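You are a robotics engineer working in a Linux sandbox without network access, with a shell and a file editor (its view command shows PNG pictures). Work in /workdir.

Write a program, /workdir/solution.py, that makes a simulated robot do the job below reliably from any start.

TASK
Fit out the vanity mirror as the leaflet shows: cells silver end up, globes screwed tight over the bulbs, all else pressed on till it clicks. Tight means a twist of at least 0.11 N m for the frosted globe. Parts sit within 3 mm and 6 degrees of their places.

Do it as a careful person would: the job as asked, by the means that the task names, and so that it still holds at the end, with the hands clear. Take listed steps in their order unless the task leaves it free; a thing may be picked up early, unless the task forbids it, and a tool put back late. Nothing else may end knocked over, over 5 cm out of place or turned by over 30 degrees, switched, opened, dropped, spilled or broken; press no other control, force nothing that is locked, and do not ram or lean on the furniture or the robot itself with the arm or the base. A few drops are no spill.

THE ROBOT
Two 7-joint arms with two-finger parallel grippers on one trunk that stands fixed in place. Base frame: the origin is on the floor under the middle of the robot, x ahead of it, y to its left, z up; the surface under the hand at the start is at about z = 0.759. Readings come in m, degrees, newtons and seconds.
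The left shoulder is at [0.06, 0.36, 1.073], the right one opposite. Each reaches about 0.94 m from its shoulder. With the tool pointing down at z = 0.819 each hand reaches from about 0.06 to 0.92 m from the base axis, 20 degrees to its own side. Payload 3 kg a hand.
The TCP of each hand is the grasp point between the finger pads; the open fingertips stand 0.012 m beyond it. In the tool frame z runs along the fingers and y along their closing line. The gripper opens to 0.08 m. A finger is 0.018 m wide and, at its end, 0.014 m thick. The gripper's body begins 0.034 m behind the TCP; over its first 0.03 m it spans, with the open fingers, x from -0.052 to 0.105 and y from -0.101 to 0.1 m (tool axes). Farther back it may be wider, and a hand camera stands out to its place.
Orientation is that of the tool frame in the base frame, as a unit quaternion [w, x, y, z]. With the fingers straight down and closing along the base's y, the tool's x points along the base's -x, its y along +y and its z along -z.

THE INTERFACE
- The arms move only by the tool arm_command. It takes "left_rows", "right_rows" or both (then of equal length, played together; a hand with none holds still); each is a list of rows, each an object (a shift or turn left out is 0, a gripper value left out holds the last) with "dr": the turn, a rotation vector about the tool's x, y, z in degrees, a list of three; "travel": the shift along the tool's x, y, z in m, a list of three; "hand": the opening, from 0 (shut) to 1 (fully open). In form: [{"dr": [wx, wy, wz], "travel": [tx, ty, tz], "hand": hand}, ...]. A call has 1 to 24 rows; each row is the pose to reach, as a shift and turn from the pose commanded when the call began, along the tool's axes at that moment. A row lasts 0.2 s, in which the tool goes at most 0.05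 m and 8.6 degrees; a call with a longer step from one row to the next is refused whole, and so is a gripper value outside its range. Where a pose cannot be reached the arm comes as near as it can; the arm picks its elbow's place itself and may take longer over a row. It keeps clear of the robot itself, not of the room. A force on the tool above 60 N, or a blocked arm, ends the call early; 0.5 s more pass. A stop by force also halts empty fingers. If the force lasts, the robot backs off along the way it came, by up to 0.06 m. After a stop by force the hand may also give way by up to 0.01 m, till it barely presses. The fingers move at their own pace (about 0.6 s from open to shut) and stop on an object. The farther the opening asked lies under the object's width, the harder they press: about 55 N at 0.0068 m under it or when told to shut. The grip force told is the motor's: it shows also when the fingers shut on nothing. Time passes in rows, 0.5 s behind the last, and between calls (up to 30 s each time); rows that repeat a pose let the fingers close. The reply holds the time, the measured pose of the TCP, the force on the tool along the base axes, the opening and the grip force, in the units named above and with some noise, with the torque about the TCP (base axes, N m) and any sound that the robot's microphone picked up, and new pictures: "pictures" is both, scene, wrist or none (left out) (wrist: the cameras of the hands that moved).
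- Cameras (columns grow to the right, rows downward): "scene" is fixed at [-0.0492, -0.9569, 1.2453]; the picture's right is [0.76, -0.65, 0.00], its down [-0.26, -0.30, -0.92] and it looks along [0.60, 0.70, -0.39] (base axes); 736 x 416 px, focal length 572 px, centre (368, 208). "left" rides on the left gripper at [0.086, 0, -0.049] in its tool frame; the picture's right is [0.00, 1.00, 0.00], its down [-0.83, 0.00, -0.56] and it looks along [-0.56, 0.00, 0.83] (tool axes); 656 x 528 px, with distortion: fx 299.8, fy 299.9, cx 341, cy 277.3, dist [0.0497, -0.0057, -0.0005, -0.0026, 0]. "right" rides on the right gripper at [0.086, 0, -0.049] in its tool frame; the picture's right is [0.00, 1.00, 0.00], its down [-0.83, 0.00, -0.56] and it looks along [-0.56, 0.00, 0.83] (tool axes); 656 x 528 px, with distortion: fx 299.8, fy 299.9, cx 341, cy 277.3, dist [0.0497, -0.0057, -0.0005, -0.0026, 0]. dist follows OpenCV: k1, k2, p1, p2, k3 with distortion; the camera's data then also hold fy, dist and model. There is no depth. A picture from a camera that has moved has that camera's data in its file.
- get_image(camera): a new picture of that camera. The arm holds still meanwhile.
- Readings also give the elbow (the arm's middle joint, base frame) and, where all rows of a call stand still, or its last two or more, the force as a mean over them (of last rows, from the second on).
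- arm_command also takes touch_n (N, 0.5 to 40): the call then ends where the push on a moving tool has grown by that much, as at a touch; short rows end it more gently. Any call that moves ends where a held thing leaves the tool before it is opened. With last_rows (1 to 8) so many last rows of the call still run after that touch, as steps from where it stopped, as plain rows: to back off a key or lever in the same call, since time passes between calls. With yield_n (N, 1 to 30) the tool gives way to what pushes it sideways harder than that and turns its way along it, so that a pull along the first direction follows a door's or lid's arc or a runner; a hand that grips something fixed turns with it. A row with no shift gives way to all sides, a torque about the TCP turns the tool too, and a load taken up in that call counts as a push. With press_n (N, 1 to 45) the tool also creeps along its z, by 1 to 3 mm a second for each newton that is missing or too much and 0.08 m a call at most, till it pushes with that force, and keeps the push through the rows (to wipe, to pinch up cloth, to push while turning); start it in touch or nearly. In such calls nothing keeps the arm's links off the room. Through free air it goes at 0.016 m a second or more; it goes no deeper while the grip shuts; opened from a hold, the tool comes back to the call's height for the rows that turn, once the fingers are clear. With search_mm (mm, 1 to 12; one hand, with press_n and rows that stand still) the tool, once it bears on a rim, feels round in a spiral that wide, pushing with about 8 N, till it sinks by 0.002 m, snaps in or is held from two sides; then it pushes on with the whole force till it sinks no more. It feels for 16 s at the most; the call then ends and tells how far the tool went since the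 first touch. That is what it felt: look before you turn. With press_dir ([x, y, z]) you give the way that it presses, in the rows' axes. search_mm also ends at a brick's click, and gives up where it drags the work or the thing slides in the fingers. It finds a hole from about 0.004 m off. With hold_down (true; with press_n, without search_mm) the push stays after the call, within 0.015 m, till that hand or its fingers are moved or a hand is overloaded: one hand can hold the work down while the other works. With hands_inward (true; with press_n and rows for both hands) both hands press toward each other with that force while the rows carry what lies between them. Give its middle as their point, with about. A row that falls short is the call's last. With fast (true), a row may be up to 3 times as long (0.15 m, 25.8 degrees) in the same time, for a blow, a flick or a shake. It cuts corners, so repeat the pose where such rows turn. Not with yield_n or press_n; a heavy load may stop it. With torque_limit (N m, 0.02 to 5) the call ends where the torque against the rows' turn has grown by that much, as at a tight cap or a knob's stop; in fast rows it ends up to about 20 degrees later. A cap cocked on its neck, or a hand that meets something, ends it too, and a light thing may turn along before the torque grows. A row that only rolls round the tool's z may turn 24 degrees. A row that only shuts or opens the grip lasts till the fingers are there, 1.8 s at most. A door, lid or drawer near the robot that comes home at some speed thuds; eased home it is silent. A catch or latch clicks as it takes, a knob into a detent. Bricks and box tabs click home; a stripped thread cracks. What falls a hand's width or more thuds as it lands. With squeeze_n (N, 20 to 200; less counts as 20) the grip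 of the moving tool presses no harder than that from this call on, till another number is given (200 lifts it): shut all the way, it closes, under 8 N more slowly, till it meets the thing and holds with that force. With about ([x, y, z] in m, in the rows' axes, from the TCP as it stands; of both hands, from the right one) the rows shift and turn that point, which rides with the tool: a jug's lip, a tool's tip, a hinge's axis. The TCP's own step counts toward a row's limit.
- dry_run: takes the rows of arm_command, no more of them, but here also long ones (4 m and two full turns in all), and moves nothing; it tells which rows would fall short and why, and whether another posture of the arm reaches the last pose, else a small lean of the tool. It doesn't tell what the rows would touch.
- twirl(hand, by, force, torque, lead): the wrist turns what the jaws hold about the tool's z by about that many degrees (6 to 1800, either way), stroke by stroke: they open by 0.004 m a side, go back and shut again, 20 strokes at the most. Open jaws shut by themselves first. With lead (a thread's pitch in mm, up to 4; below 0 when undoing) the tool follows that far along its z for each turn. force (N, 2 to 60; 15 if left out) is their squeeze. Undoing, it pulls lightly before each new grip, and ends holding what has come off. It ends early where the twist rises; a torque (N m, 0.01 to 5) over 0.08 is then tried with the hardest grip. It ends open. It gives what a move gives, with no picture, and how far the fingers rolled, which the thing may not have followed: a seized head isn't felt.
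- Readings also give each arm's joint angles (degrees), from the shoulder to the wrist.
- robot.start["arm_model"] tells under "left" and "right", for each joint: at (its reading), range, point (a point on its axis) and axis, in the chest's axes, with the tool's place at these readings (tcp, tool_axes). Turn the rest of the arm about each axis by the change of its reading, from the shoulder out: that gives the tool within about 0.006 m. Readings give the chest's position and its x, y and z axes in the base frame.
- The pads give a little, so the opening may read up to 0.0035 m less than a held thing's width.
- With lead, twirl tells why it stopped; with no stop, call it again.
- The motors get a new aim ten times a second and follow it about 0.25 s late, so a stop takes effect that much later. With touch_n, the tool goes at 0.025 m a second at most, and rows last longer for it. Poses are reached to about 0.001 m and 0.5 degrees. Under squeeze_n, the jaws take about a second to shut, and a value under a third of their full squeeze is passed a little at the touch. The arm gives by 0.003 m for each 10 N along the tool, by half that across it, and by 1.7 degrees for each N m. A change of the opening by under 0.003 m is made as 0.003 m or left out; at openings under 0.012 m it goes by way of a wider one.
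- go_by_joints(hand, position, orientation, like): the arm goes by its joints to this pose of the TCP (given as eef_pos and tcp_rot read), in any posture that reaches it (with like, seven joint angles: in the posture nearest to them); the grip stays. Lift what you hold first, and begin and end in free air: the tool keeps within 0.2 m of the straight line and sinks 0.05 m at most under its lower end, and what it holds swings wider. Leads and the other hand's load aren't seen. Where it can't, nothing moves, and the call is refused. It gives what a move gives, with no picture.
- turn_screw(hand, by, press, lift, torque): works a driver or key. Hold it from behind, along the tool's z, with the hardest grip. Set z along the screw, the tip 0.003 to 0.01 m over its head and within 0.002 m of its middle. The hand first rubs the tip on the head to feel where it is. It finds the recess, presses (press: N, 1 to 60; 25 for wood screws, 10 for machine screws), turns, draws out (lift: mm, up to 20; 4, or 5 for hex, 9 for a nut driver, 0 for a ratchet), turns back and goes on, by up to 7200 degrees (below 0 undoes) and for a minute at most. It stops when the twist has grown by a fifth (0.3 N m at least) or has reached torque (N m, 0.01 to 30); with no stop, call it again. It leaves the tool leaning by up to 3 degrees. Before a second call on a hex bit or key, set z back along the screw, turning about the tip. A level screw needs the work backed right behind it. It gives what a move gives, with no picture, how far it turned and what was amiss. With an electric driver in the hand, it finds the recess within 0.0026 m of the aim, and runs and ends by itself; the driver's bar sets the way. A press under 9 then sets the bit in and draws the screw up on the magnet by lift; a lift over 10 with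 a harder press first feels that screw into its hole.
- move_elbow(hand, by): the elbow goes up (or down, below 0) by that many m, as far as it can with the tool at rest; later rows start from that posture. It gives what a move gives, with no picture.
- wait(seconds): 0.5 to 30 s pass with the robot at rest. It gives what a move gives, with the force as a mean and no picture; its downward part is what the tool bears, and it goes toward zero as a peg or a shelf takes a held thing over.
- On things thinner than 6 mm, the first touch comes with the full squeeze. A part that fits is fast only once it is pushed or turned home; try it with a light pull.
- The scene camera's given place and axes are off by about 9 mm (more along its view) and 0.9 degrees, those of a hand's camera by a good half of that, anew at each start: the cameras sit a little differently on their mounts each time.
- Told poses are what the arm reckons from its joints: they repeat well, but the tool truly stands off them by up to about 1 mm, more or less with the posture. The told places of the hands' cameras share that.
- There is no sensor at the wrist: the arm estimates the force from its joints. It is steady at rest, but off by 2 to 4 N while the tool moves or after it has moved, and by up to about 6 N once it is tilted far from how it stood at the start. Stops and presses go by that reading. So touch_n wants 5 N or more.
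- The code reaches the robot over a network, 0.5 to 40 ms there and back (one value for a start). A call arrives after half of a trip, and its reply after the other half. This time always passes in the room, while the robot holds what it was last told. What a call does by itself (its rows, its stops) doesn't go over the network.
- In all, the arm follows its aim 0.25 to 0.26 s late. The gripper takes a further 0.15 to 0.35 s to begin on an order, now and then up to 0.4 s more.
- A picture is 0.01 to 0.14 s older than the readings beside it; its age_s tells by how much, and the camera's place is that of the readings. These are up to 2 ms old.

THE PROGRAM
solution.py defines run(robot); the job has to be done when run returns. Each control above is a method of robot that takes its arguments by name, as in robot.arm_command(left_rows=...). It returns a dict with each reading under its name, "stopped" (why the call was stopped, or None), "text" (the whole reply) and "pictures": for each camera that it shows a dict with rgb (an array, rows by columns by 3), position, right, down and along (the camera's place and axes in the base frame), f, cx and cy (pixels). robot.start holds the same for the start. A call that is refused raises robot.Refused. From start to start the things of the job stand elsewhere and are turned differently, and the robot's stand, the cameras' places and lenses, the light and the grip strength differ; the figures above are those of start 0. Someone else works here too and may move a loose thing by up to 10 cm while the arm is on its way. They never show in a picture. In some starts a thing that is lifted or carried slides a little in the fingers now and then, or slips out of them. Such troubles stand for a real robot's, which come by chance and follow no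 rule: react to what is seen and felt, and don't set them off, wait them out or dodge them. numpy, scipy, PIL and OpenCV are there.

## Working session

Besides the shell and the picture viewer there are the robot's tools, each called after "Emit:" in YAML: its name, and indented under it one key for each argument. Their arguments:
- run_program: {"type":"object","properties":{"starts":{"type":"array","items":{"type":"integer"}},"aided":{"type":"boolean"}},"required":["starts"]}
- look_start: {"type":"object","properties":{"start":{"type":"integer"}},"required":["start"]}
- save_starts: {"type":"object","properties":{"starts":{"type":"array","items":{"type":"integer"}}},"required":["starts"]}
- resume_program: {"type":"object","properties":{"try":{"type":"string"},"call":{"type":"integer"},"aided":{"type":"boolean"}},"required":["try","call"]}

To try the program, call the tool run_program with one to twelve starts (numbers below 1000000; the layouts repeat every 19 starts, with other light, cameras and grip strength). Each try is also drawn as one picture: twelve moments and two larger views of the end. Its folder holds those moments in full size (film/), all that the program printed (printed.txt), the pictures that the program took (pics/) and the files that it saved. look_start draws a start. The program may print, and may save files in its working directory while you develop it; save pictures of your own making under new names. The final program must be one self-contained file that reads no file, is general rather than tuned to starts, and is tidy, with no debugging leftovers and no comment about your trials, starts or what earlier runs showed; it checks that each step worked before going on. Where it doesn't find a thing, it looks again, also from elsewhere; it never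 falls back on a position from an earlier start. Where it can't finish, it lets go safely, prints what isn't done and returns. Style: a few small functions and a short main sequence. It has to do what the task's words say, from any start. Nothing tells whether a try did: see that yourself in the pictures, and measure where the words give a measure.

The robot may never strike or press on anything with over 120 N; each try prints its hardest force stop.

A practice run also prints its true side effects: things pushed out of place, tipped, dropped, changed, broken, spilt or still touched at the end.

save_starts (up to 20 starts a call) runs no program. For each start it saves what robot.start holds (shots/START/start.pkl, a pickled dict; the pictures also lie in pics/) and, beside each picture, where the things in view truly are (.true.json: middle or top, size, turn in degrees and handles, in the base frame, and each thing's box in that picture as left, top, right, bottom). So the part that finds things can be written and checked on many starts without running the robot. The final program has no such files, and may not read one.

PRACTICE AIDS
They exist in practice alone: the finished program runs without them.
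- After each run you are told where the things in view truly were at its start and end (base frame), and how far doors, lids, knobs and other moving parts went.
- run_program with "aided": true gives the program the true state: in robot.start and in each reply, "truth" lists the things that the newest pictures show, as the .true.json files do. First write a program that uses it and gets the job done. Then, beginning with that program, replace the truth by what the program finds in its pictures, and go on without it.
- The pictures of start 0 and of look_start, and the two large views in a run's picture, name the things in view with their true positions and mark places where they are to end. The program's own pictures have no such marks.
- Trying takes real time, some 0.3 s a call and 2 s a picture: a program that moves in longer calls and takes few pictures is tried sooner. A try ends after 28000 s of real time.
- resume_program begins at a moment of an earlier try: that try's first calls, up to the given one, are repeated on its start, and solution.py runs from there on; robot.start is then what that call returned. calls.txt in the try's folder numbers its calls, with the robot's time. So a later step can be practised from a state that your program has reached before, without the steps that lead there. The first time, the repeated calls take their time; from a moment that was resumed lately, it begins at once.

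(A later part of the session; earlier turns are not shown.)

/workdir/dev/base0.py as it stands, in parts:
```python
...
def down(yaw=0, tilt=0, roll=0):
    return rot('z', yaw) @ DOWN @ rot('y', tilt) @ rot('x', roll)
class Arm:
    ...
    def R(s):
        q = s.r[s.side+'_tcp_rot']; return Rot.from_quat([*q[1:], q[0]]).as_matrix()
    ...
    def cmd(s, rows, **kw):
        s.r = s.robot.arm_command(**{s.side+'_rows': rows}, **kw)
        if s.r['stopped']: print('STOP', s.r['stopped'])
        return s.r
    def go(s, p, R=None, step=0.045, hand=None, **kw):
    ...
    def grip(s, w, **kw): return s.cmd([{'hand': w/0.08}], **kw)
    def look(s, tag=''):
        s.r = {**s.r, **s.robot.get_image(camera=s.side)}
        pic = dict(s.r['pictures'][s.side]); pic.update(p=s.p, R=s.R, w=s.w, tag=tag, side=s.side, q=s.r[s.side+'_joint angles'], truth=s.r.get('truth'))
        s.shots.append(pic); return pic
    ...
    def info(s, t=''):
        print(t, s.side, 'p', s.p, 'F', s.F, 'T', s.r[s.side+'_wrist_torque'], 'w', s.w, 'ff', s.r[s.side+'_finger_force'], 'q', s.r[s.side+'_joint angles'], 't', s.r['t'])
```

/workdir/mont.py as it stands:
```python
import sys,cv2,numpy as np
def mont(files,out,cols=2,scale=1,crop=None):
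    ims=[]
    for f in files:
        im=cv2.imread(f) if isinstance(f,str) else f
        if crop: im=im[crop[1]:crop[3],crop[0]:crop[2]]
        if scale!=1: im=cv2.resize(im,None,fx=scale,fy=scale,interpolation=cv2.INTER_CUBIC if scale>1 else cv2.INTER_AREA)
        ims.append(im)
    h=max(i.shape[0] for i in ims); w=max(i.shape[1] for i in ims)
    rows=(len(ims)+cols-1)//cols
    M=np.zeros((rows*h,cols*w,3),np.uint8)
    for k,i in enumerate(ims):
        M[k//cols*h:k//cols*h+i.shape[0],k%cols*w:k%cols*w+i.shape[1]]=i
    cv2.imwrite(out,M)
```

Emit:
run_program:
  starts: [0]
  aided: true

```text
start 0: the program ran to its end; ended at 23 s after 26 calls; force stops 0; side effects: none; picture: runs/004_start0/film.png
truly, at the start (base frame, m): vanity mirror frame middle [0.581, 0.14, 0.779], turned -87.0 degrees; battery cell middle [0.48, 0.555, 0.789], turned 54.0 degrees; battery cell middle [0.598, 0.43, 0.789], turned 81.0 degrees; small bulb middle [0.674, -0.142, 0.771], turned -76.0 degrees; small bulb middle [0.597, 0.314, 0.766], turned -26.0 degrees; small bulb middle [0.496, -0.042, 0.766], turned 170.0 degrees; small bulb middle [0.509, 0.367, 0.78], turned -87.0 degrees; small bulb middle [0.538, -0.156, 0.771], turned 72.0 degrees; frosted globe middle [0.552, 0.529, 0.784], turned -87.0 degrees; frosted globe middle [0.602, -0.083, 0.784], turned -88.0 degrees; frosted globe middle [0.556, 0.449, 0.784], turned -87.0 degrees; frosted globe middle [0.605, -0.163, 0.784], turned -88.0 degrees; frosted globe middle [0.561, 0.37, 0.784], turned -87.0 degrees; frosted globe middle [0.572, -0.265, 0.784], turned 13.0 degrees; battery cover middle [0.622, 0.373, 0.776], turned -87.0 degrees; dimmer knob middle [0.546, -0.198,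 0.772], turned -134.0 degrees
truly, at the end (base frame, m): vanity mirror frame middle [0.581, 0.14, 0.779], turned -87.0 degrees; battery cell middle [0.48, 0.555, 0.789], turned 54.0 degrees; battery cell middle [0.598, 0.43, 0.789], turned 81.0 degrees; small bulb middle [0.674, -0.142, 0.771], turned -76.0 degrees; small bulb middle [0.597, 0.314, 0.766], turned -26.0 degrees; small bulb middle [0.496, -0.042, 0.766], turned 170.0 degrees; small bulb middle [0.509, 0.367, 0.78], turned -87.0 degrees; small bulb middle [0.538, -0.156, 0.771], turned 72.0 degrees; frosted globe middle [0.552, 0.529, 0.784], turned -87.0 degrees; frosted globe middle [0.602, -0.083, 0.784], turned -88.0 degrees; frosted globe middle [0.556, 0.449, 0.784], turned -87.0 degrees; frosted globe middle [0.605, -0.163, 0.784], turned -88.0 degrees; frosted globe middle [0.561, 0.37, 0.784], turned -87.0 degrees; frosted globe middle [0.572, -0.265, 0.784], turned 13.0 degrees; battery cover middle [0.622, 0.373, 0.776], turned -87.0 degrees; dimmer knob middle [0.546, -0.198, 0.772], turned -134.0 degrees
taken
 left p [0.6117 0.1402 0.9443] F [-2.  -1.8 -0.3] T [0.14, -0.07, -0.11] w 0.0799 ff 0.0 q [13.6, 33.3, 6.3, 87.9, 6.3, 87.2, 17.5] t 3.0
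 left p [0.5824 0.0306 0.8641] F [-2.5 -1.9 -1.8] T [0.02, -0.18, -0.05] w 0.0799 ff 0.0 q [27.4, 28.2, 5.1, 111.9, -4.2, 40.7, 35.5] t 4.3
 left p [0.5808 0.0577 0.8646] F [-1.3 -3.4 -2.3] T [0.39, -0.16, 0.01] w 0.0799 ff 0.0 q [14.5, 26.6, 15.9, 116.2, -11.2, 38.3, -22.9] t 6.5
 left p [0.5304 0.2007 0.8603] F [-1.2 -2.3 -0.7] T [0.28, -0.25, 0.0] w 0.0799 ff 0.0 q [13.9, 12.8, 4.6, 138.2, -1.8, 29.0, 20.5] t 8.6
 left p [ 0.4953 -0.0439  0.8395] F [-2.  -3.5 -0.3] T [0.26, 0.09, -0.06] w 0.0799 ff 0.1 q [24.8, 29.0, 18.0, 117.2, -14.7, 36.2, -7.8] t 10.8
 left p [0.5103 0.3671 0.8555] F [-1.8 -0.8 -1. ] T [0.06, -0.14, -0.04] w 0.0799 ff 0.0 q [-6.4, 7.8, 5.3, 147.1, -2.6, 25.1, 1.5] t 15.3
 left p [0.5904 0.4004 0.8719] F [-1.4 -0.8 -1. ] T [0.03, -0.18, -0.14] w 0.0799 ff 0.1 q [-8.7, 15.7, 4.2, 131.1, -1.8, 33.3, -3.6] t 16.2
 right p [ 0.5253 -0.1809  0.9271] F [-0.8  0.4 -0.5] T [-0.14, 0.01, 0.0] w 0.0799 ff 0.0 q [8.1, 4.5, 12.9, 136.8, -1.7, 39.1, 22.4] t 19.4
 right p [ 0.5473 -0.1977  0.8481] F [-1.1  1.3  0.8] T [-0.25, -0.04, -0.01] w 0.0799 ff 0.0 q [7.3, 16.9, 10.5, 134.6, -5.9, 29.0, 22.4] t 20.4
 right p [ 0.6565 -0.1998  0.8554] F [-0.3  0.   0.9] T [-0.05, 0.06, -0.05] w 0.0799 ff 0.0 q [6.8, 29.2, 8.5, 112.3, -7.0, 38.9, 19.6] t 21.5
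```

```bash
cd /workdir; ls runs/004_start0 runs/004_start0/pics; cat runs/004_start0/calls.txt | head -5; python3 -c "
from mont import *
import pickle
S=pickle.load(open('runs/004_start0/shots.pkl','rb'))
ims=[s['rgb'][...,::-1].copy() for s in S]
mont(ims[:6],'v/a.png',3,1)
mont(ims[6:],'v/b.png',3,1)
print([ (t['name'],t['centre'],t['size']) for t in S[-1]['truth']])
"
```

```text
runs/004_start0:
calls.txt
film
film.png
pics
printed.txt
shots.pkl
solution.py

runs/004_start0/pics:
000_left.json
000_left.png
000_right.json
000_right.png
000_scene.json
000_scene.png
003_left.json
003_left.png
005_left.json
005_left.png
007_left.json
007_left.png
010_left.json
010_left.png
012_left.json
012_left.png
014_left.json
014_left.png
018_left.json
018_left.png
020_left.json
020_left.png
024_right.json
024_right.png
026_right.json
026_right.png
028_right.json
028_right.png
1 0.9 s arm_command
2 2.0 s arm_command
3 2.1 s get_image
4 3.0 s arm_command
5 3.0 s get_image
[('vanity mirror frame', [0.581, 0.14, 0.779], [0.302, 0.19, 0.04]), ('battery cell', [0.48, 0.555, 0.789], [0.014, 0.014, 0.05]), ('battery cell', [0.598, 0.43, 0.789], [0.014, 0.014, 0.05]), ('small bulb', [0.674, -0.142, 0.771], [0.013, 0.013, 0.031]), ('small bulb', [0.597, 0.314, 0.766], [0.013, 0.013, 0.031]), ('small bulb', [0.496, -0.042, 0.766], [0.013, 0.013, 0.031]), ('small bulb', [0.509, 0.367, 0.78], [0.013, 0.013, 0.031]), ('small bulb', [0.538, -0.156, 0.771], [0.013, 0.013, 0.031]), ('frosted globe', [0.552, 0.529, 0.784], [0.036, 0.036, 0.039]), ('frosted globe', [0.602, -0.083, 0.784], [0.036, 0.036, 0.039]), ('frosted globe', [0.556, 0.449, 0.784], [0.036, 0.036, 0.039]), ('frosted globe', [0.605, -0.163, 0.784], [0.036, 0.036, 0.039]), ('frosted globe', [0.561, 0.37, 0.784], [0.036, 0.036, 0.039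]), ('frosted globe', [0.572, -0.265, 0.784], [0.036, 0.036, 0.039]), ('battery cover', [0.622, 0.373, 0.776], [0.03, 0.053, 0.024]), ('dimmer knob', [0.546, -0.198, 0.772], [0.024, 0.024, 0.016])]
```

View /workdir/v/a.png

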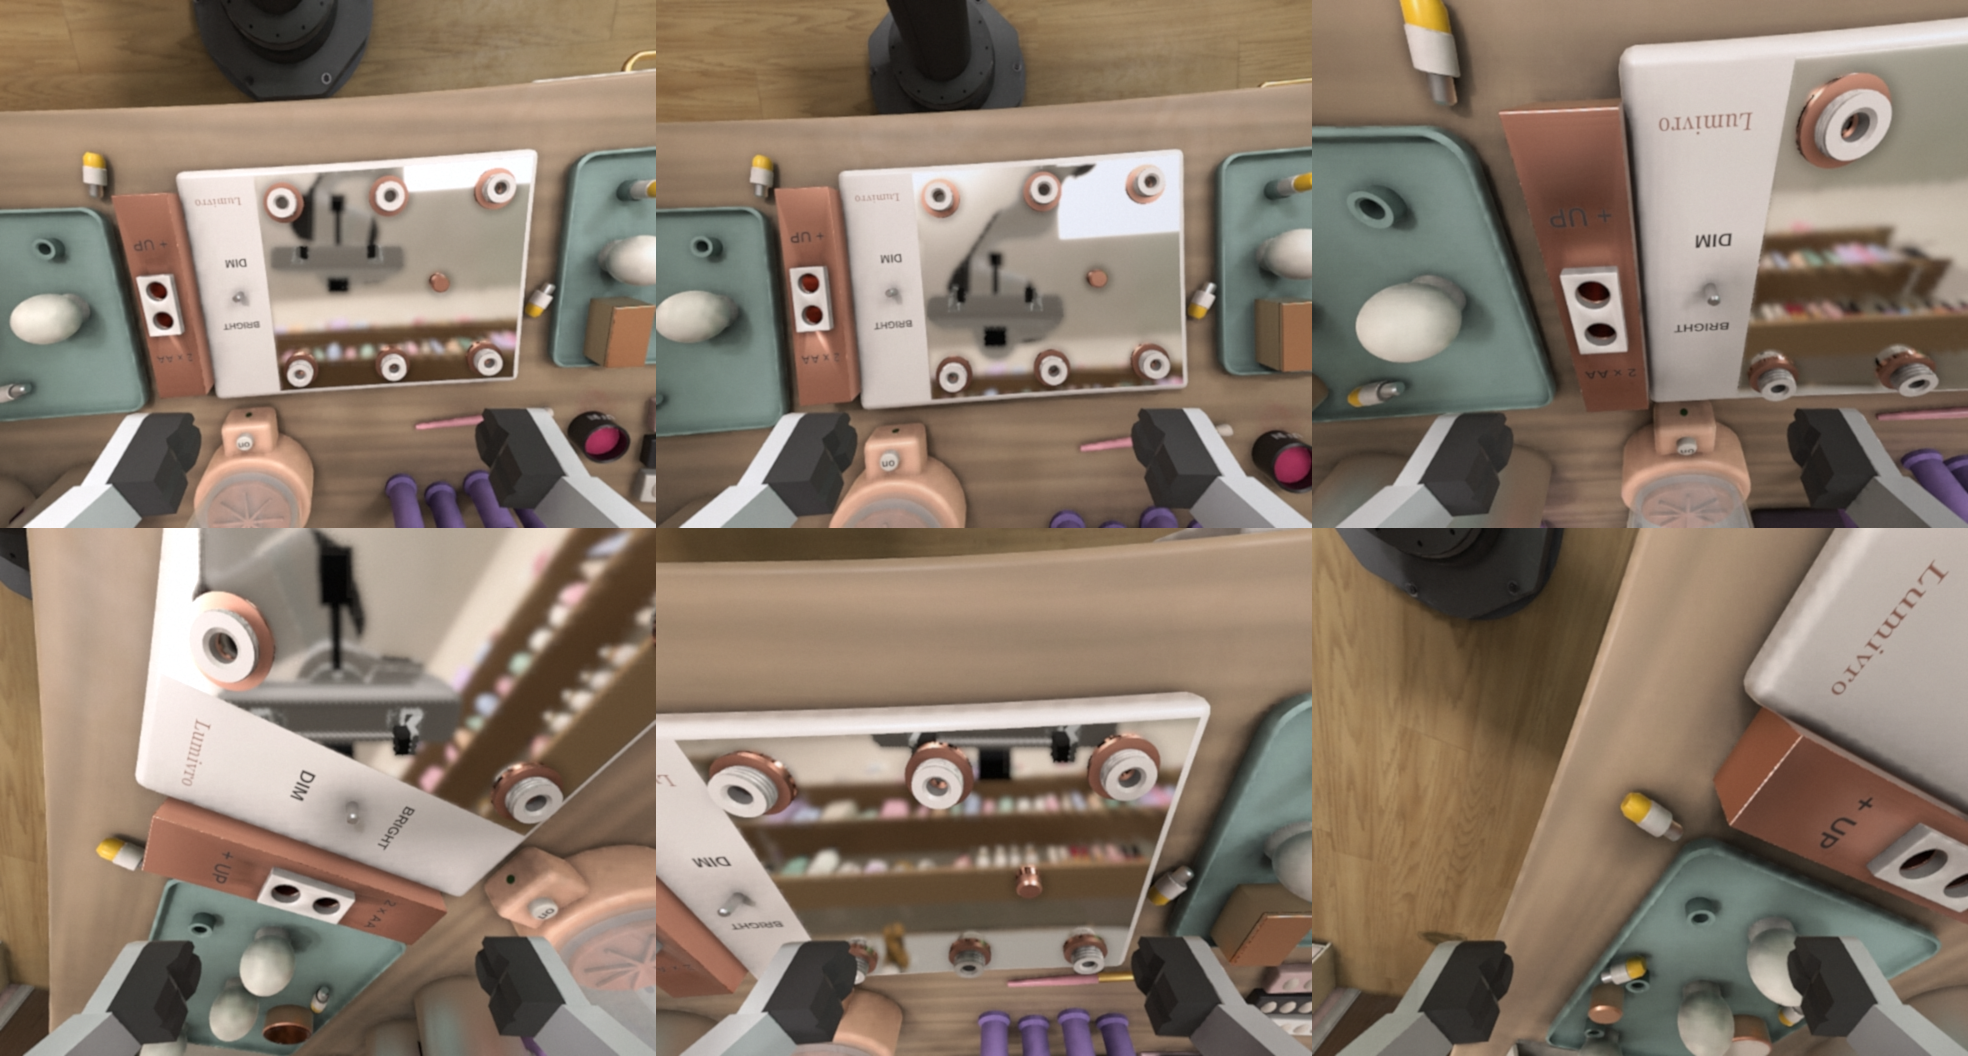

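View /workdir/v/b.png

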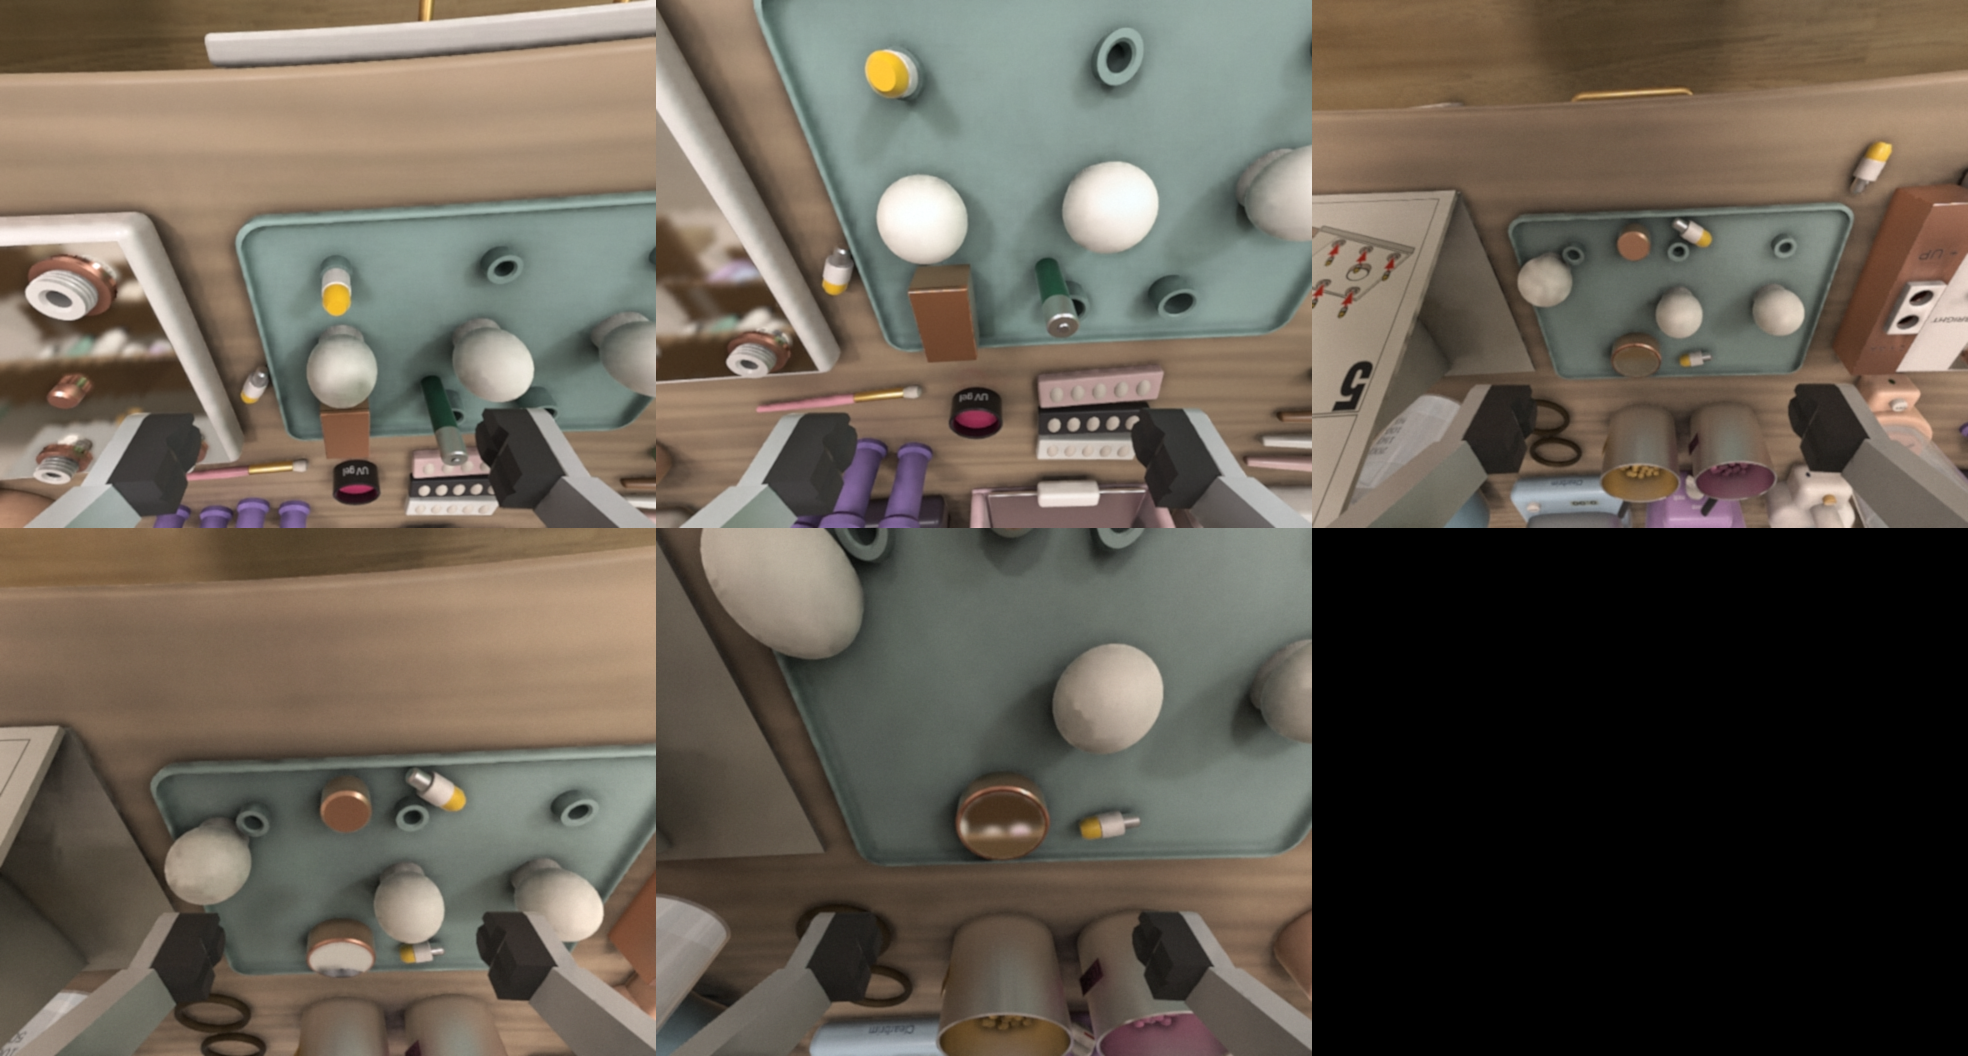

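```bash
cd /workdir; python3 -c "
from mont import *
import pickle
S=pickle.load(open('runs/004_start0/shots.pkl','rb'))
ims=[s['rgb'][...,::-1].copy() for s in S]
def c(i,x,y,r=50): 
    x=max(x,r);y=max(y,r)
    return cv2.resize(ims[i][y-r:y+r,x-r:x+r],(400,400),interpolation=cv2.INTER_CUBIC)
mont([c(2,120,55,55),c(5,340,288,40),c(10,455,298,40),c(9,435,262,40),c(2,535,120,60),c(4,85,260,55),c(4,80,378,30),c(3,352,286,30),c(4,372,353,30),c(3,305,365,60),c(10,345,290,60),c(6,340,365,60)],'v/a.png',4,1)
"
```

```text
(no output)
```

View /workdir/v/a.png

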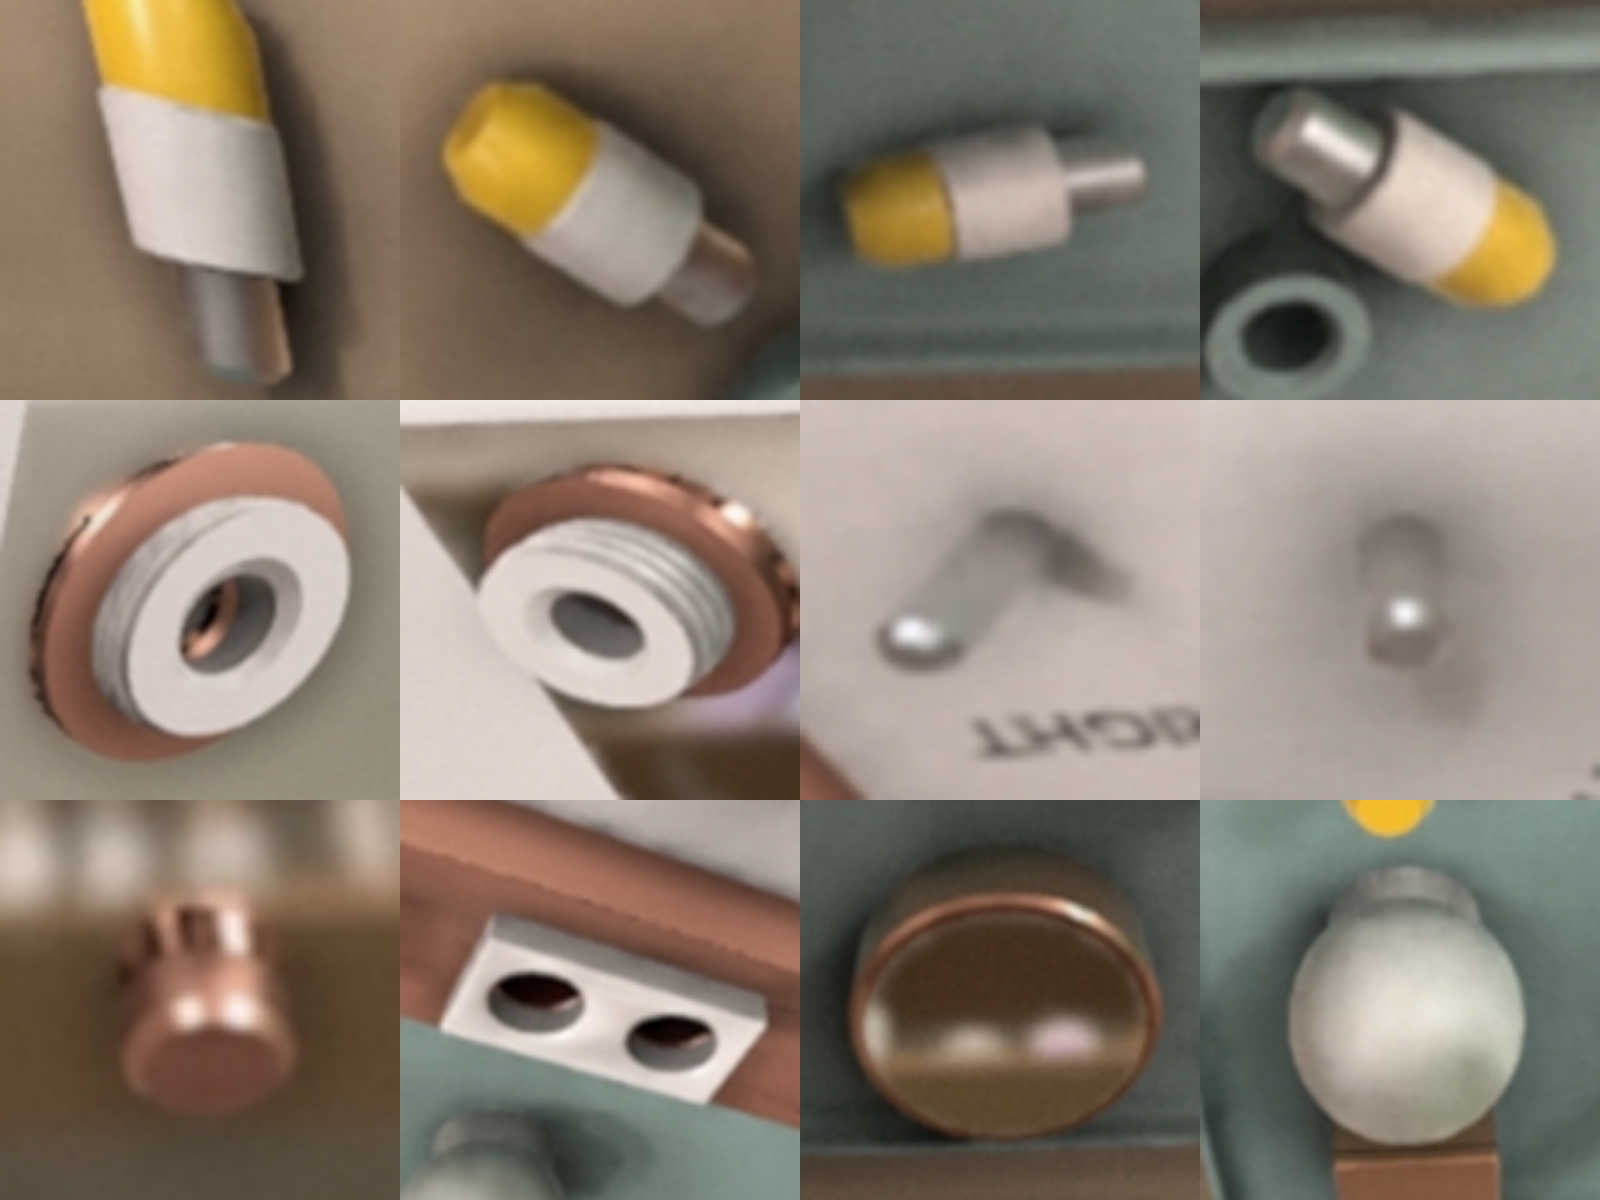

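```bash
cd /workdir; cat > dev/e2.py <<'E'
def run(robot):
    L, Rr = Arm(robot,'left'), Arm(robot,'right')
    def settle(a): a.cmd([{}])
    def view(a,pt,dist,R,tag):
        cam = np.array([0.086,0,-0.049]); al = np.array([-0.5624,0,0.8269])
        a.go(np.array(pt) - R@(cam+al*dist), R); p0=a.p; settle(a); print(tag,a.p-p0, np.array(pt) - R@(cam+al*dist)-a.p); a.look(tag)
    Rr.go([0.40,-0.35,1.1])
    c=[0.58,0.14,0.785]
    for yaw,tilt,roll,d,off in [(0,0,0,.26,0),(0,30,0,.24,0),(-45,15,0,.24,0),(-90,10,0,.27,0),(45,15,0,.26,0),(90,15,0,.27,0),(0,10,25,.25,0),(0,10,-25,.25,0),(0,-15,0,.25,0),(0,15,0,.18,-0.09),(0,15,0,.18,0.07),(-60,0,0,.18,-0.08),(40,0,0,.18,-0.06),(0,30,0,.16,-0.1)]:
        view(L,np.array(c)+[0,off,0],d,down(yaw,tilt,roll),'frame')
    L.go([0.50,0.06,0.86],down())
    for w in (0.08,0.05,0.03,0.013,0.0):
        L.grip(w); L.look('fing'); L.info()
    L.grip(0.08)
    L.go([0.45,0.40,1.05],down())
    for yaw,tilt,roll,d,off in [(0,0,0,.26,0),(0,30,0,.24,0),(45,15,0,.24,0),(90,10,0,.27,0),(-45,15,0,.26,0),(0,10,25,.25,0),(0,10,-25,.25,0),(0,15,0,.18,-0.09)]:
        Rr.go(Rr.p*[1,1,0]+[0,0,1.0])
        view(Rr,np.array(c)+[0,off,0],d,down(yaw,tilt,roll),'frame')
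    Rr.go([0.50,0.06,0.86],down())
    for w in (0.08,0.05,0.03,0.013,0.0):
        Rr.grip(w); Rr.look('fing'); Rr.info()
    Rr.go([0.45,-0.25,1.05],down())
    L.go([0.45,0.15,1.05],down()); L.grip(0.013)
    Rr.go([0.45,-0.05,1.0],down(90,-50)); Rr.look('hand'); Rr.info()
    L.go([0.45,0.15,1.05],down(90)); Rr.look('hand')
    pickle.dump(L.shots+Rr.shots, open('shots.pkl','wb'))
E
cat dev/base0.py dev/e2.py > solution.py
```

```text
(no output)
```

Emit:
run_program:
  starts: [0]

```text
start 0: the program ran to its end; ended at 99 s after 106 calls; force stops 0; side effects: none; picture: runs/005_start0/film.png
truly, at the start (base frame, m): vanity mirror frame middle [0.581, 0.14, 0.779], turned -87.0 degrees; battery cell middle [0.48, 0.555, 0.789], turned 54.0 degrees; battery cell middle [0.598, 0.43, 0.789], turned 81.0 degrees; small bulb middle [0.674, -0.142, 0.771], turned -76.0 degrees; small bulb middle [0.597, 0.314, 0.766], turned -26.0 degrees; small bulb middle [0.496, -0.042, 0.766], turned 170.0 degrees; small bulb middle [0.509, 0.367, 0.78], turned -87.0 degrees; small bulb middle [0.538, -0.156, 0.771], turned 72.0 degrees; frosted globe middle [0.552, 0.529, 0.784], turned -87.0 degrees; frosted globe middle [0.602, -0.083, 0.784], turned -88.0 degrees; frosted globe middle [0.556, 0.449, 0.784], turned -87.0 degrees; frosted globe middle [0.605, -0.163, 0.784], turned -88.0 degrees; frosted globe middle [0.561, 0.37, 0.784], turned -87.0 degrees; frosted globe middle [0.572, -0.265, 0.784], turned 13.0 degrees; battery cover middle [0.622, 0.373, 0.776], turned -87.0 degrees; dimmer knob middle [0.546, -0.198, 0.772], turned -134.0 degrees
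truly, at the end (base frame, m): vanity mirror frame middle [0.581, 0.14, 0.779], turned -87.0 degrees; battery cell middle [0.48, 0.555, 0.789], turned 54.0 degrees; battery cell middle [0.598, 0.43, 0.789], turned 81.0 degrees; small bulb middle [0.512, 0.589, 0.766], turned 38.0 degrees; small bulb middle [0.674, -0.142, 0.771], turned -76.0 degrees; small bulb middle [0.597, 0.314, 0.766], turned -26.0 degrees; small bulb middle [0.496, -0.042, 0.766], turned 170.0 degrees; small bulb middle [0.509, 0.367, 0.78], turned -87.0 degrees; small bulb middle [0.538, -0.156, 0.771], turned 72.0 degrees; frosted globe middle [0.552, 0.529, 0.784], turned -87.0 degrees; frosted globe middle [0.602, -0.083, 0.784], turned -88.0 degrees; frosted globe middle [0.556, 0.449, 0.784], turned -87.0 degrees; frosted globe middle [0.605, -0.163, 0.784], turned -88.0 degrees; frosted globe middle [0.561, 0.37, 0.784], turned -87.0 degrees; frosted globe middle [0.572, -0.265, 0.784], turned 13.0 degrees; battery cover middle [0.622, 0.373, 0.776], turned -87.0 degrees
5 -0.0002] [ 0.0001  0.0001 -0.0006]
frame [ 0.0001 -0.0002  0.0003] [-0.0003  0.0001  0.0009]
frame [ 0.0003 -0.0005 -0.0005] [ 0.0001 -0.0001  0.0002]
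frame [0.0001 0.     0.0003] [-0.0003 -0.0005 -0.0001]
frame [0.0001 0.0006 0.0002] [-0.0002 -0.0006  0.0003]
frame [-0.0002 -0.0005  0.    ] [ 0.001   0.0003 -0.0002]
frame [ 0.     -0.0003  0.    ] [-0.0003  0.0003  0.    ]
frame [ 0.0001 -0.0001  0.    ] [-0.0004  0.0001 -0.0001]
frame [ 0.0003  0.0003 -0.0004] [ 0.0004 -0.0007 -0.0003]
 left p [0.5008 0.0595 0.8598] F [-2.  -3.1 -3.3] T [0.35, -0.31, -0.07] w 0.0799 ff 0.1 q [26.5, 17.5, 7.5, 130.9, -3.8, 31.7, 37.0] t 41.5
 left p [0.5008 0.0595 0.8598] F [-2.1 -3.1 -3.3] T [0.36, -0.31, -0.07] w 0.05 ff 0.0 q [26.5, 17.5, 7.5, 130.9, -3.8, 31.7, 37.0] t 42.8
 left p [0.5008 0.0595 0.8598] F [-2.1 -3.2 -3.4] T [0.37, -0.31, -0.07] w 0.0301 ff 0.0 q [26.5, 17.5, 7.5, 130.9, -3.8, 31.7, 37.0] t 44.0
 left p [0.5008 0.0595 0.8598] F [-2.  -3.2 -3.2] T [0.36, -0.31, -0.07] w 0.013 ff 0.1 q [26.5, 17.5, 7.5, 130.9, -3.8, 31.7, 37.0] t 45.1
 left p [0.5008 0.0595 0.8598] F [-2.1 -3.2 -3.4] T [0.37, -0.31, -0.07] w 0.0 ff 42.5 q [26.5, 17.5, 7.5, 130.9, -3.8, 31.7, 37.0] t 46.0
frame [-0.0001 -0.0014 -0.0005] [0.0004 0.0003 0.0001]
frame [0.0001 0.     0.0002] [ 0.0177  0.0002 -0.0118]
frame [-0.0001  0.0003 -0.0005] [ 0.0002 -0.0011  0.0009]
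frame [0.     0.     0.0002] [ 0.0006 -0.0003 -0.0004]
frame [ 0.      0.     -0.0002] [-0.0004 -0.0003  0.0009]
frame [-0.0001 -0.0002 -0.0002] [-0.0066  0.0255 -0.0279]
frame [ 0.     -0.0008 -0.0007] [-0.     -0.0001  0.0006]
frame [ 0.0001 -0.0002 -0.0003] [-0.0001  0.0007  0.0004]
 right p [0.4999 0.061  0.8596] F [ 0.4  0.3 -0.5] T [-0.07, 0.05, 0.05] w 0.0799 ff 0.1 q [32.9, 27.7, 11.0, 114.3, -7.6, 38.8, 48.9] t 83.2
 right p [0.5    0.0608 0.8601] F [-0.2  0.4 -0.3] T [-0.07, 0.07, 0.07] w 0.05 ff 0.0 q [33.2, 27.6, 10.8, 114.3, -7.9, 38.8, 49.2] t 84.5
 right p [0.5    0.0608 0.8601] F [-0.2  0.2 -0.3] T [-0.06, 0.08, 0.07] w 0.0301 ff 0.1 q [33.2, 27.6, 10.8, 114.3, -7.9, 38.8, 49.2] t 85.7
 right p [0.5    0.0608 0.8601] F [-0.3  0.2 -0.2] T [-0.05, 0.06, 0.07] w 0.013 ff 0.0 q [33.2, 27.6, 10.8, 114.3, -7.9, 38.8, 49.2] t 86.8
 right p [0.5    0.0608 0.8601] F [-0.3  0.3 -0.2] T [-0.07, 0.06, 0.07] w 0.0 ff 42.8 q [33.2, 27.6, 10.8, 114.3, -7.9, 38.8, 49.2] t 87.7
 right p [ 0.4516 -0.0498  1.0004] F [ 0.   0.4 -2.1] T [0.17, 0.02, 0.06] w 0.0 ff 42.7 q [75.1, -9.7, -44.0, 145.0, 72.2, 36.9, -119.1] t 96.5
```

```bash
cd /workdir; python3 -c "
from mont import *
import pickle
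S=pickle.load(open('runs/005_start0/shots.pkl','rb'))
ims=[s['rgb'][...,::-1].copy() for s in S]
print([(i,s['tag'],s['side']) for i,s in enumerate(S)])
mont([ims[14],ims[17],ims[18],ims[27],ims[-2],ims[-1]],'v/a.png',3,1)
"
```

```text
[(0, 'frame', 'left'), (1, 'frame', 'left'), (2, 'frame', 'left'), (3, 'frame', 'left'), (4, 'frame', 'left'), (5, 'frame', 'left'), (6, 'frame', 'left'), (7, 'frame', 'left'), (8, 'frame', 'left'), (9, 'frame', 'left'), (10, 'frame', 'left'), (11, 'frame', 'left'), (12, 'frame', 'left'), (13, 'frame', 'left'), (14, 'fing', 'left'), (15, 'fing', 'left'), (16, 'fing', 'left'), (17, 'fing', 'left'), (18, 'fing', 'left'), (19, 'frame', 'right'), (20, 'frame', 'right'), (21, 'frame', 'right'), (22, 'frame', 'right'), (23, 'frame', 'right'), (24, 'frame', 'right'), (25, 'frame', 'right'), (26, 'frame', 'right'), (27, 'fing', 'right'), (28, 'fing', 'right'), (29, 'fing', 'right'), (30, 'fing', 'right'), (31, 'fing', 'right'), (32, 'hand', 'right'), (33, 'hand', 'right')]
```

View /workdir/v/a.png

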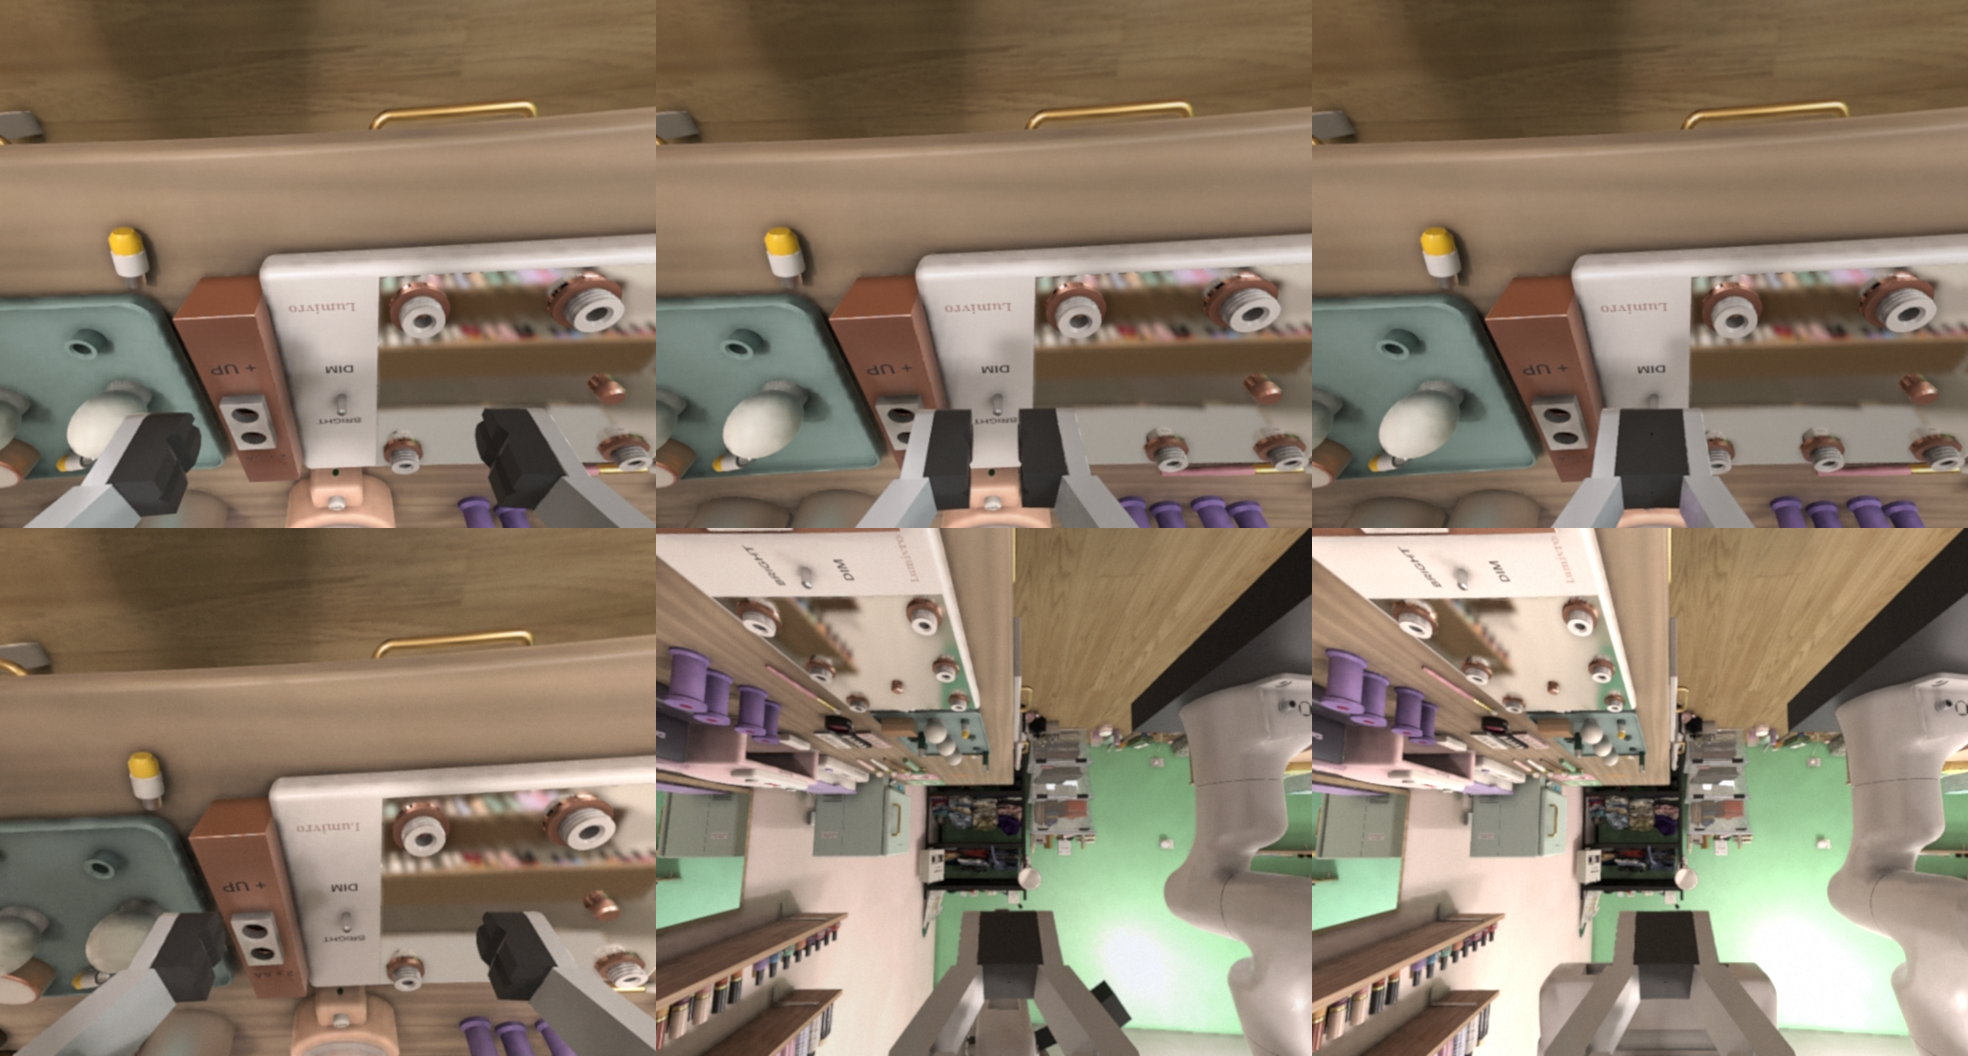

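```bash
cd /workdir; cat > dev/geo.py <<'E'
import numpy as np, cv2, pickle
from scipy.spatial.transform import Rotation as Rot
from scipy.optimize import least_squares
from scipy.ndimage import map_coordinates
np.set_printoptions(precision=4, suppress=True, linewidth=200)
def campose(pic, m):
    A = np.stack([pic['right'], pic['down'], pic['along']], 1)
    u,_,vt=np.linalg.svd(A); A=u@vt
    return pic['position'] + A @ m[:3], A @ Rot.from_rotvec(m[3:6]).as_matrix()
def proj(pic, m, X):
    c, A = campose(pic, m); Y = (X - c) @ A
    x, y = Y[...,0]/Y[...,2], Y[...,1]/Y[...,2]; k1,k2,p1,p2,k3 = pic['dist']; r2 = x*x+y*y
    g = 1+k1*r2+k2*r2*r2
    return np.stack([pic['cx']+pic['f']*(x*g+2*p1*x*y+p2*(r2+2*x*x)), pic['cy']+pic['fy']*(y*g+p1*(r2+2*y*y)+2*p2*x*y)], -1)
def ray(pic, m, uv):
    c, A = campose(pic, m)
    K=np.array([[pic['f'],0,pic['cx']],[0,pic['fy'],pic['cy']],[0,0,1]])
    n=cv2.undistortPoints(np.array(uv,float).reshape(-1,1,2),K,pic['dist']).reshape(-1,2)
    return c, np.c_[n,np.ones(len(n))]@A.T
def onz(pic,m,uv,z):
    c,d=ray(pic,m,uv); return c+d*((z-c[2])/d[:,2:3])
def circle(c,r,n=32):
    a=np.arange(n)*2*np.pi/n; e=np.stack([np.cos(a),np.sin(a),0*a],1)
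    return np.array(c)+r*e, np.stack([-np.sin(a),np.cos(a),0*a],1)
def line(a,b,n=10):
    a,b=np.array(a,float),np.array(b,float); t=((np.arange(n)+.5)/n)[:,None]
    return a+(b-a)*t, np.tile((b-a)/np.linalg.norm(b-a),(n,1))
def edges(pic,m,P,T,rad):
    if 'img' not in pic: pic['img']=cv2.GaussianBlur(pic['rgb'].astype(np.float32),(0,0),0.6)
    uv=proj(pic,m,P); t=proj(pic,m,P+1e-4*T)-uv; t/=np.linalg.norm(t,axis=1,keepdims=True); n=np.stack([t[:,1],-t[:,0]],1)
    s=np.arange(-rad-1,rad+1.01,0.25); xy=(uv[:,None]+n[:,None]*s[None,:,None]).astype(np.float32)
    v=cv2.remap(pic['img'],xy[...,0],xy[...,1],cv2.INTER_CUBIC)
    g=np.linalg.norm(v[:,4:]-v[:,:-4],axis=2); s=s[2:-2]
    k=np.argmax(g*np.exp(-0.5*(s/rad)**2),1); i=np.arange(len(k)); 
    for _ in range(4):
        k=np.clip(k,1,len(s)-2); k=k+np.argmax(np.stack([g[i,k-1],g[i,k],g[i,k+1]],1),1)-1
    ok=(k>0)&(k<len(s)-1); k=np.clip(k,1,len(s)-2)
    a,b,c=g[i,k-1],g[i,k],g[i,k+1]; d=s[k]+0.25*np.clip(0.5*(a-c)/(a-2*b+c-1e-9),-1,1)
    ok&=(b>10)&(uv[:,0]>8)&(uv[:,0]<648)&(uv[:,1]>8)&(uv[:,1]<385)
    return uv+n*d[:,None],n,ok
def draw(pic,m,P,scale=2):
    im=cv2.resize(pic['rgb'][...,::-1],None,fx=scale,fy=scale,interpolation=cv2.INTER_CUBIC)
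    for u in (proj(pic,m,P)+.5)*scale-.5:
        if abs(u).max()<1e4: cv2.circle(im,(int(round(u[0])),int(round(u[1]))),1,(0,255,0),-1)
    return im
E
cat > dev/m1.py <<'E'
import sys; sys.path.insert(0,'/workdir'); sys.path.insert(0,'/workdir/dev')
from geo import *; from mont import mont
S=pickle.load(open('runs/005_start0/shots.pkl','rb')); S4=pickle.load(open('runs/004_start0/shots.pkl','rb'))
# feature BA for the mount
sift=cv2.SIFT_create(contrastThreshold=0.015)
def ba(pics):
    F=[]
    for p in pics:
        mask=np.zeros(p['rgb'].shape[:2],np.uint8); mask[:385]=1
        k,d=sift.detectAndCompute(cv2.cvtColor(p['rgb'],cv2.COLOR_RGB2GRAY),mask); F.append((np.array([x.pt for x in k])-0.25,d))
    M=[]
    for i in range(len(pics)):
        for j in range(i):
            ms=[a for a,b in cv2.BFMatcher().knnMatch(F[i][1],F[j][1],k=2) if a.distance<0.7*b.distance]
            if len(ms)>3: M.append((i,j,F[i][0][[a.queryIdx for a in ms]],F[j][0][[a.trainIdx for a in ms]]))
    def res(m):
        o=[]
        for i,j,a,b in M:
            c1,d1=ray(pics[i],m,a); c2,d2=ray(pics[j],m,b); n=np.cross(d1,d2); o.append((n@(c2-c1))/np.linalg.norm(n,axis=1))
        return np.concatenate(o)
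    m=np.zeros(6)
    for fs in (0.005,0.002,0.0007): m=least_squares(res,m,loss='cauchy',f_scale=fs).x
    r=res(m); print(m*1000,len(r),np.median(abs(r))); return m
mL=ba(S[:15]+S4[:8]); mR=ba(S[19:28]+S4[8:])
pickle.dump((mL,mR),open('dev/m0.pkl','wb'))
def tri(obs):
    A=np.zeros((3,3));b=np.zeros(3)
    for p,uv in obs:
        c,d=ray(p,mL,uv); d=d[0]/np.linalg.norm(d[0]); Q=np.eye(3)-np.outer(d,d); A+=Q;b+=Q@c
    return np.linalg.solve(A,b)
for n,o in dict(s0=[(S4[1],(284,196)),(S4[2],(542,123)),(S4[3],(223,118)),(S4[4],(84,264))],s1=[(S4[1],(386,190)),(S4[4],(281,258))],s2=[(S4[1],(494,181)),(S4[4],(474,249))],s3=[(S4[1],(297,376)),(S4[3],(536,274))],s5=[(S4[1],(499,364)),(S4[4],(428,434))],
   h0=[(S4[2],(281,292)),(S4[3],(286,365))],h1=[(S4[2],(289,333)),(S4[3],(326,377))],shaft=[(S4[2],(402,299)),(S4[3],(352,290)),(S4[4],(68,384))],stud=[(S4[1],(442,279)),(S4[4],(372,362))]).items(): print(n,tri(o))
E
python3 dev/m1.py
```

```text
[-0.2657 -3.2762 10.7688  2.5454 11.4252  6.6223] 6829 0.0006494414615506834
[-3.4991  0.7741  5.0211  0.8359  2.6289  1.5836] 1541 0.0010400168506519577
s0 [0.5147 0.0995 0.7895]
s1 [0.5113 0.1766 0.7892]
s2 [0.5062 0.255  0.7906]
s3 [0.6502 0.1079 0.7934]
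s5 [0.6429 0.2608 0.7914]
h0 [0.578  0.0068 0.7971]
h1 [0.6008 0.0085 0.7979]
shaft [0.5859 0.0613 0.792 ]
stud [0.5779 0.2195 0.7874]
```

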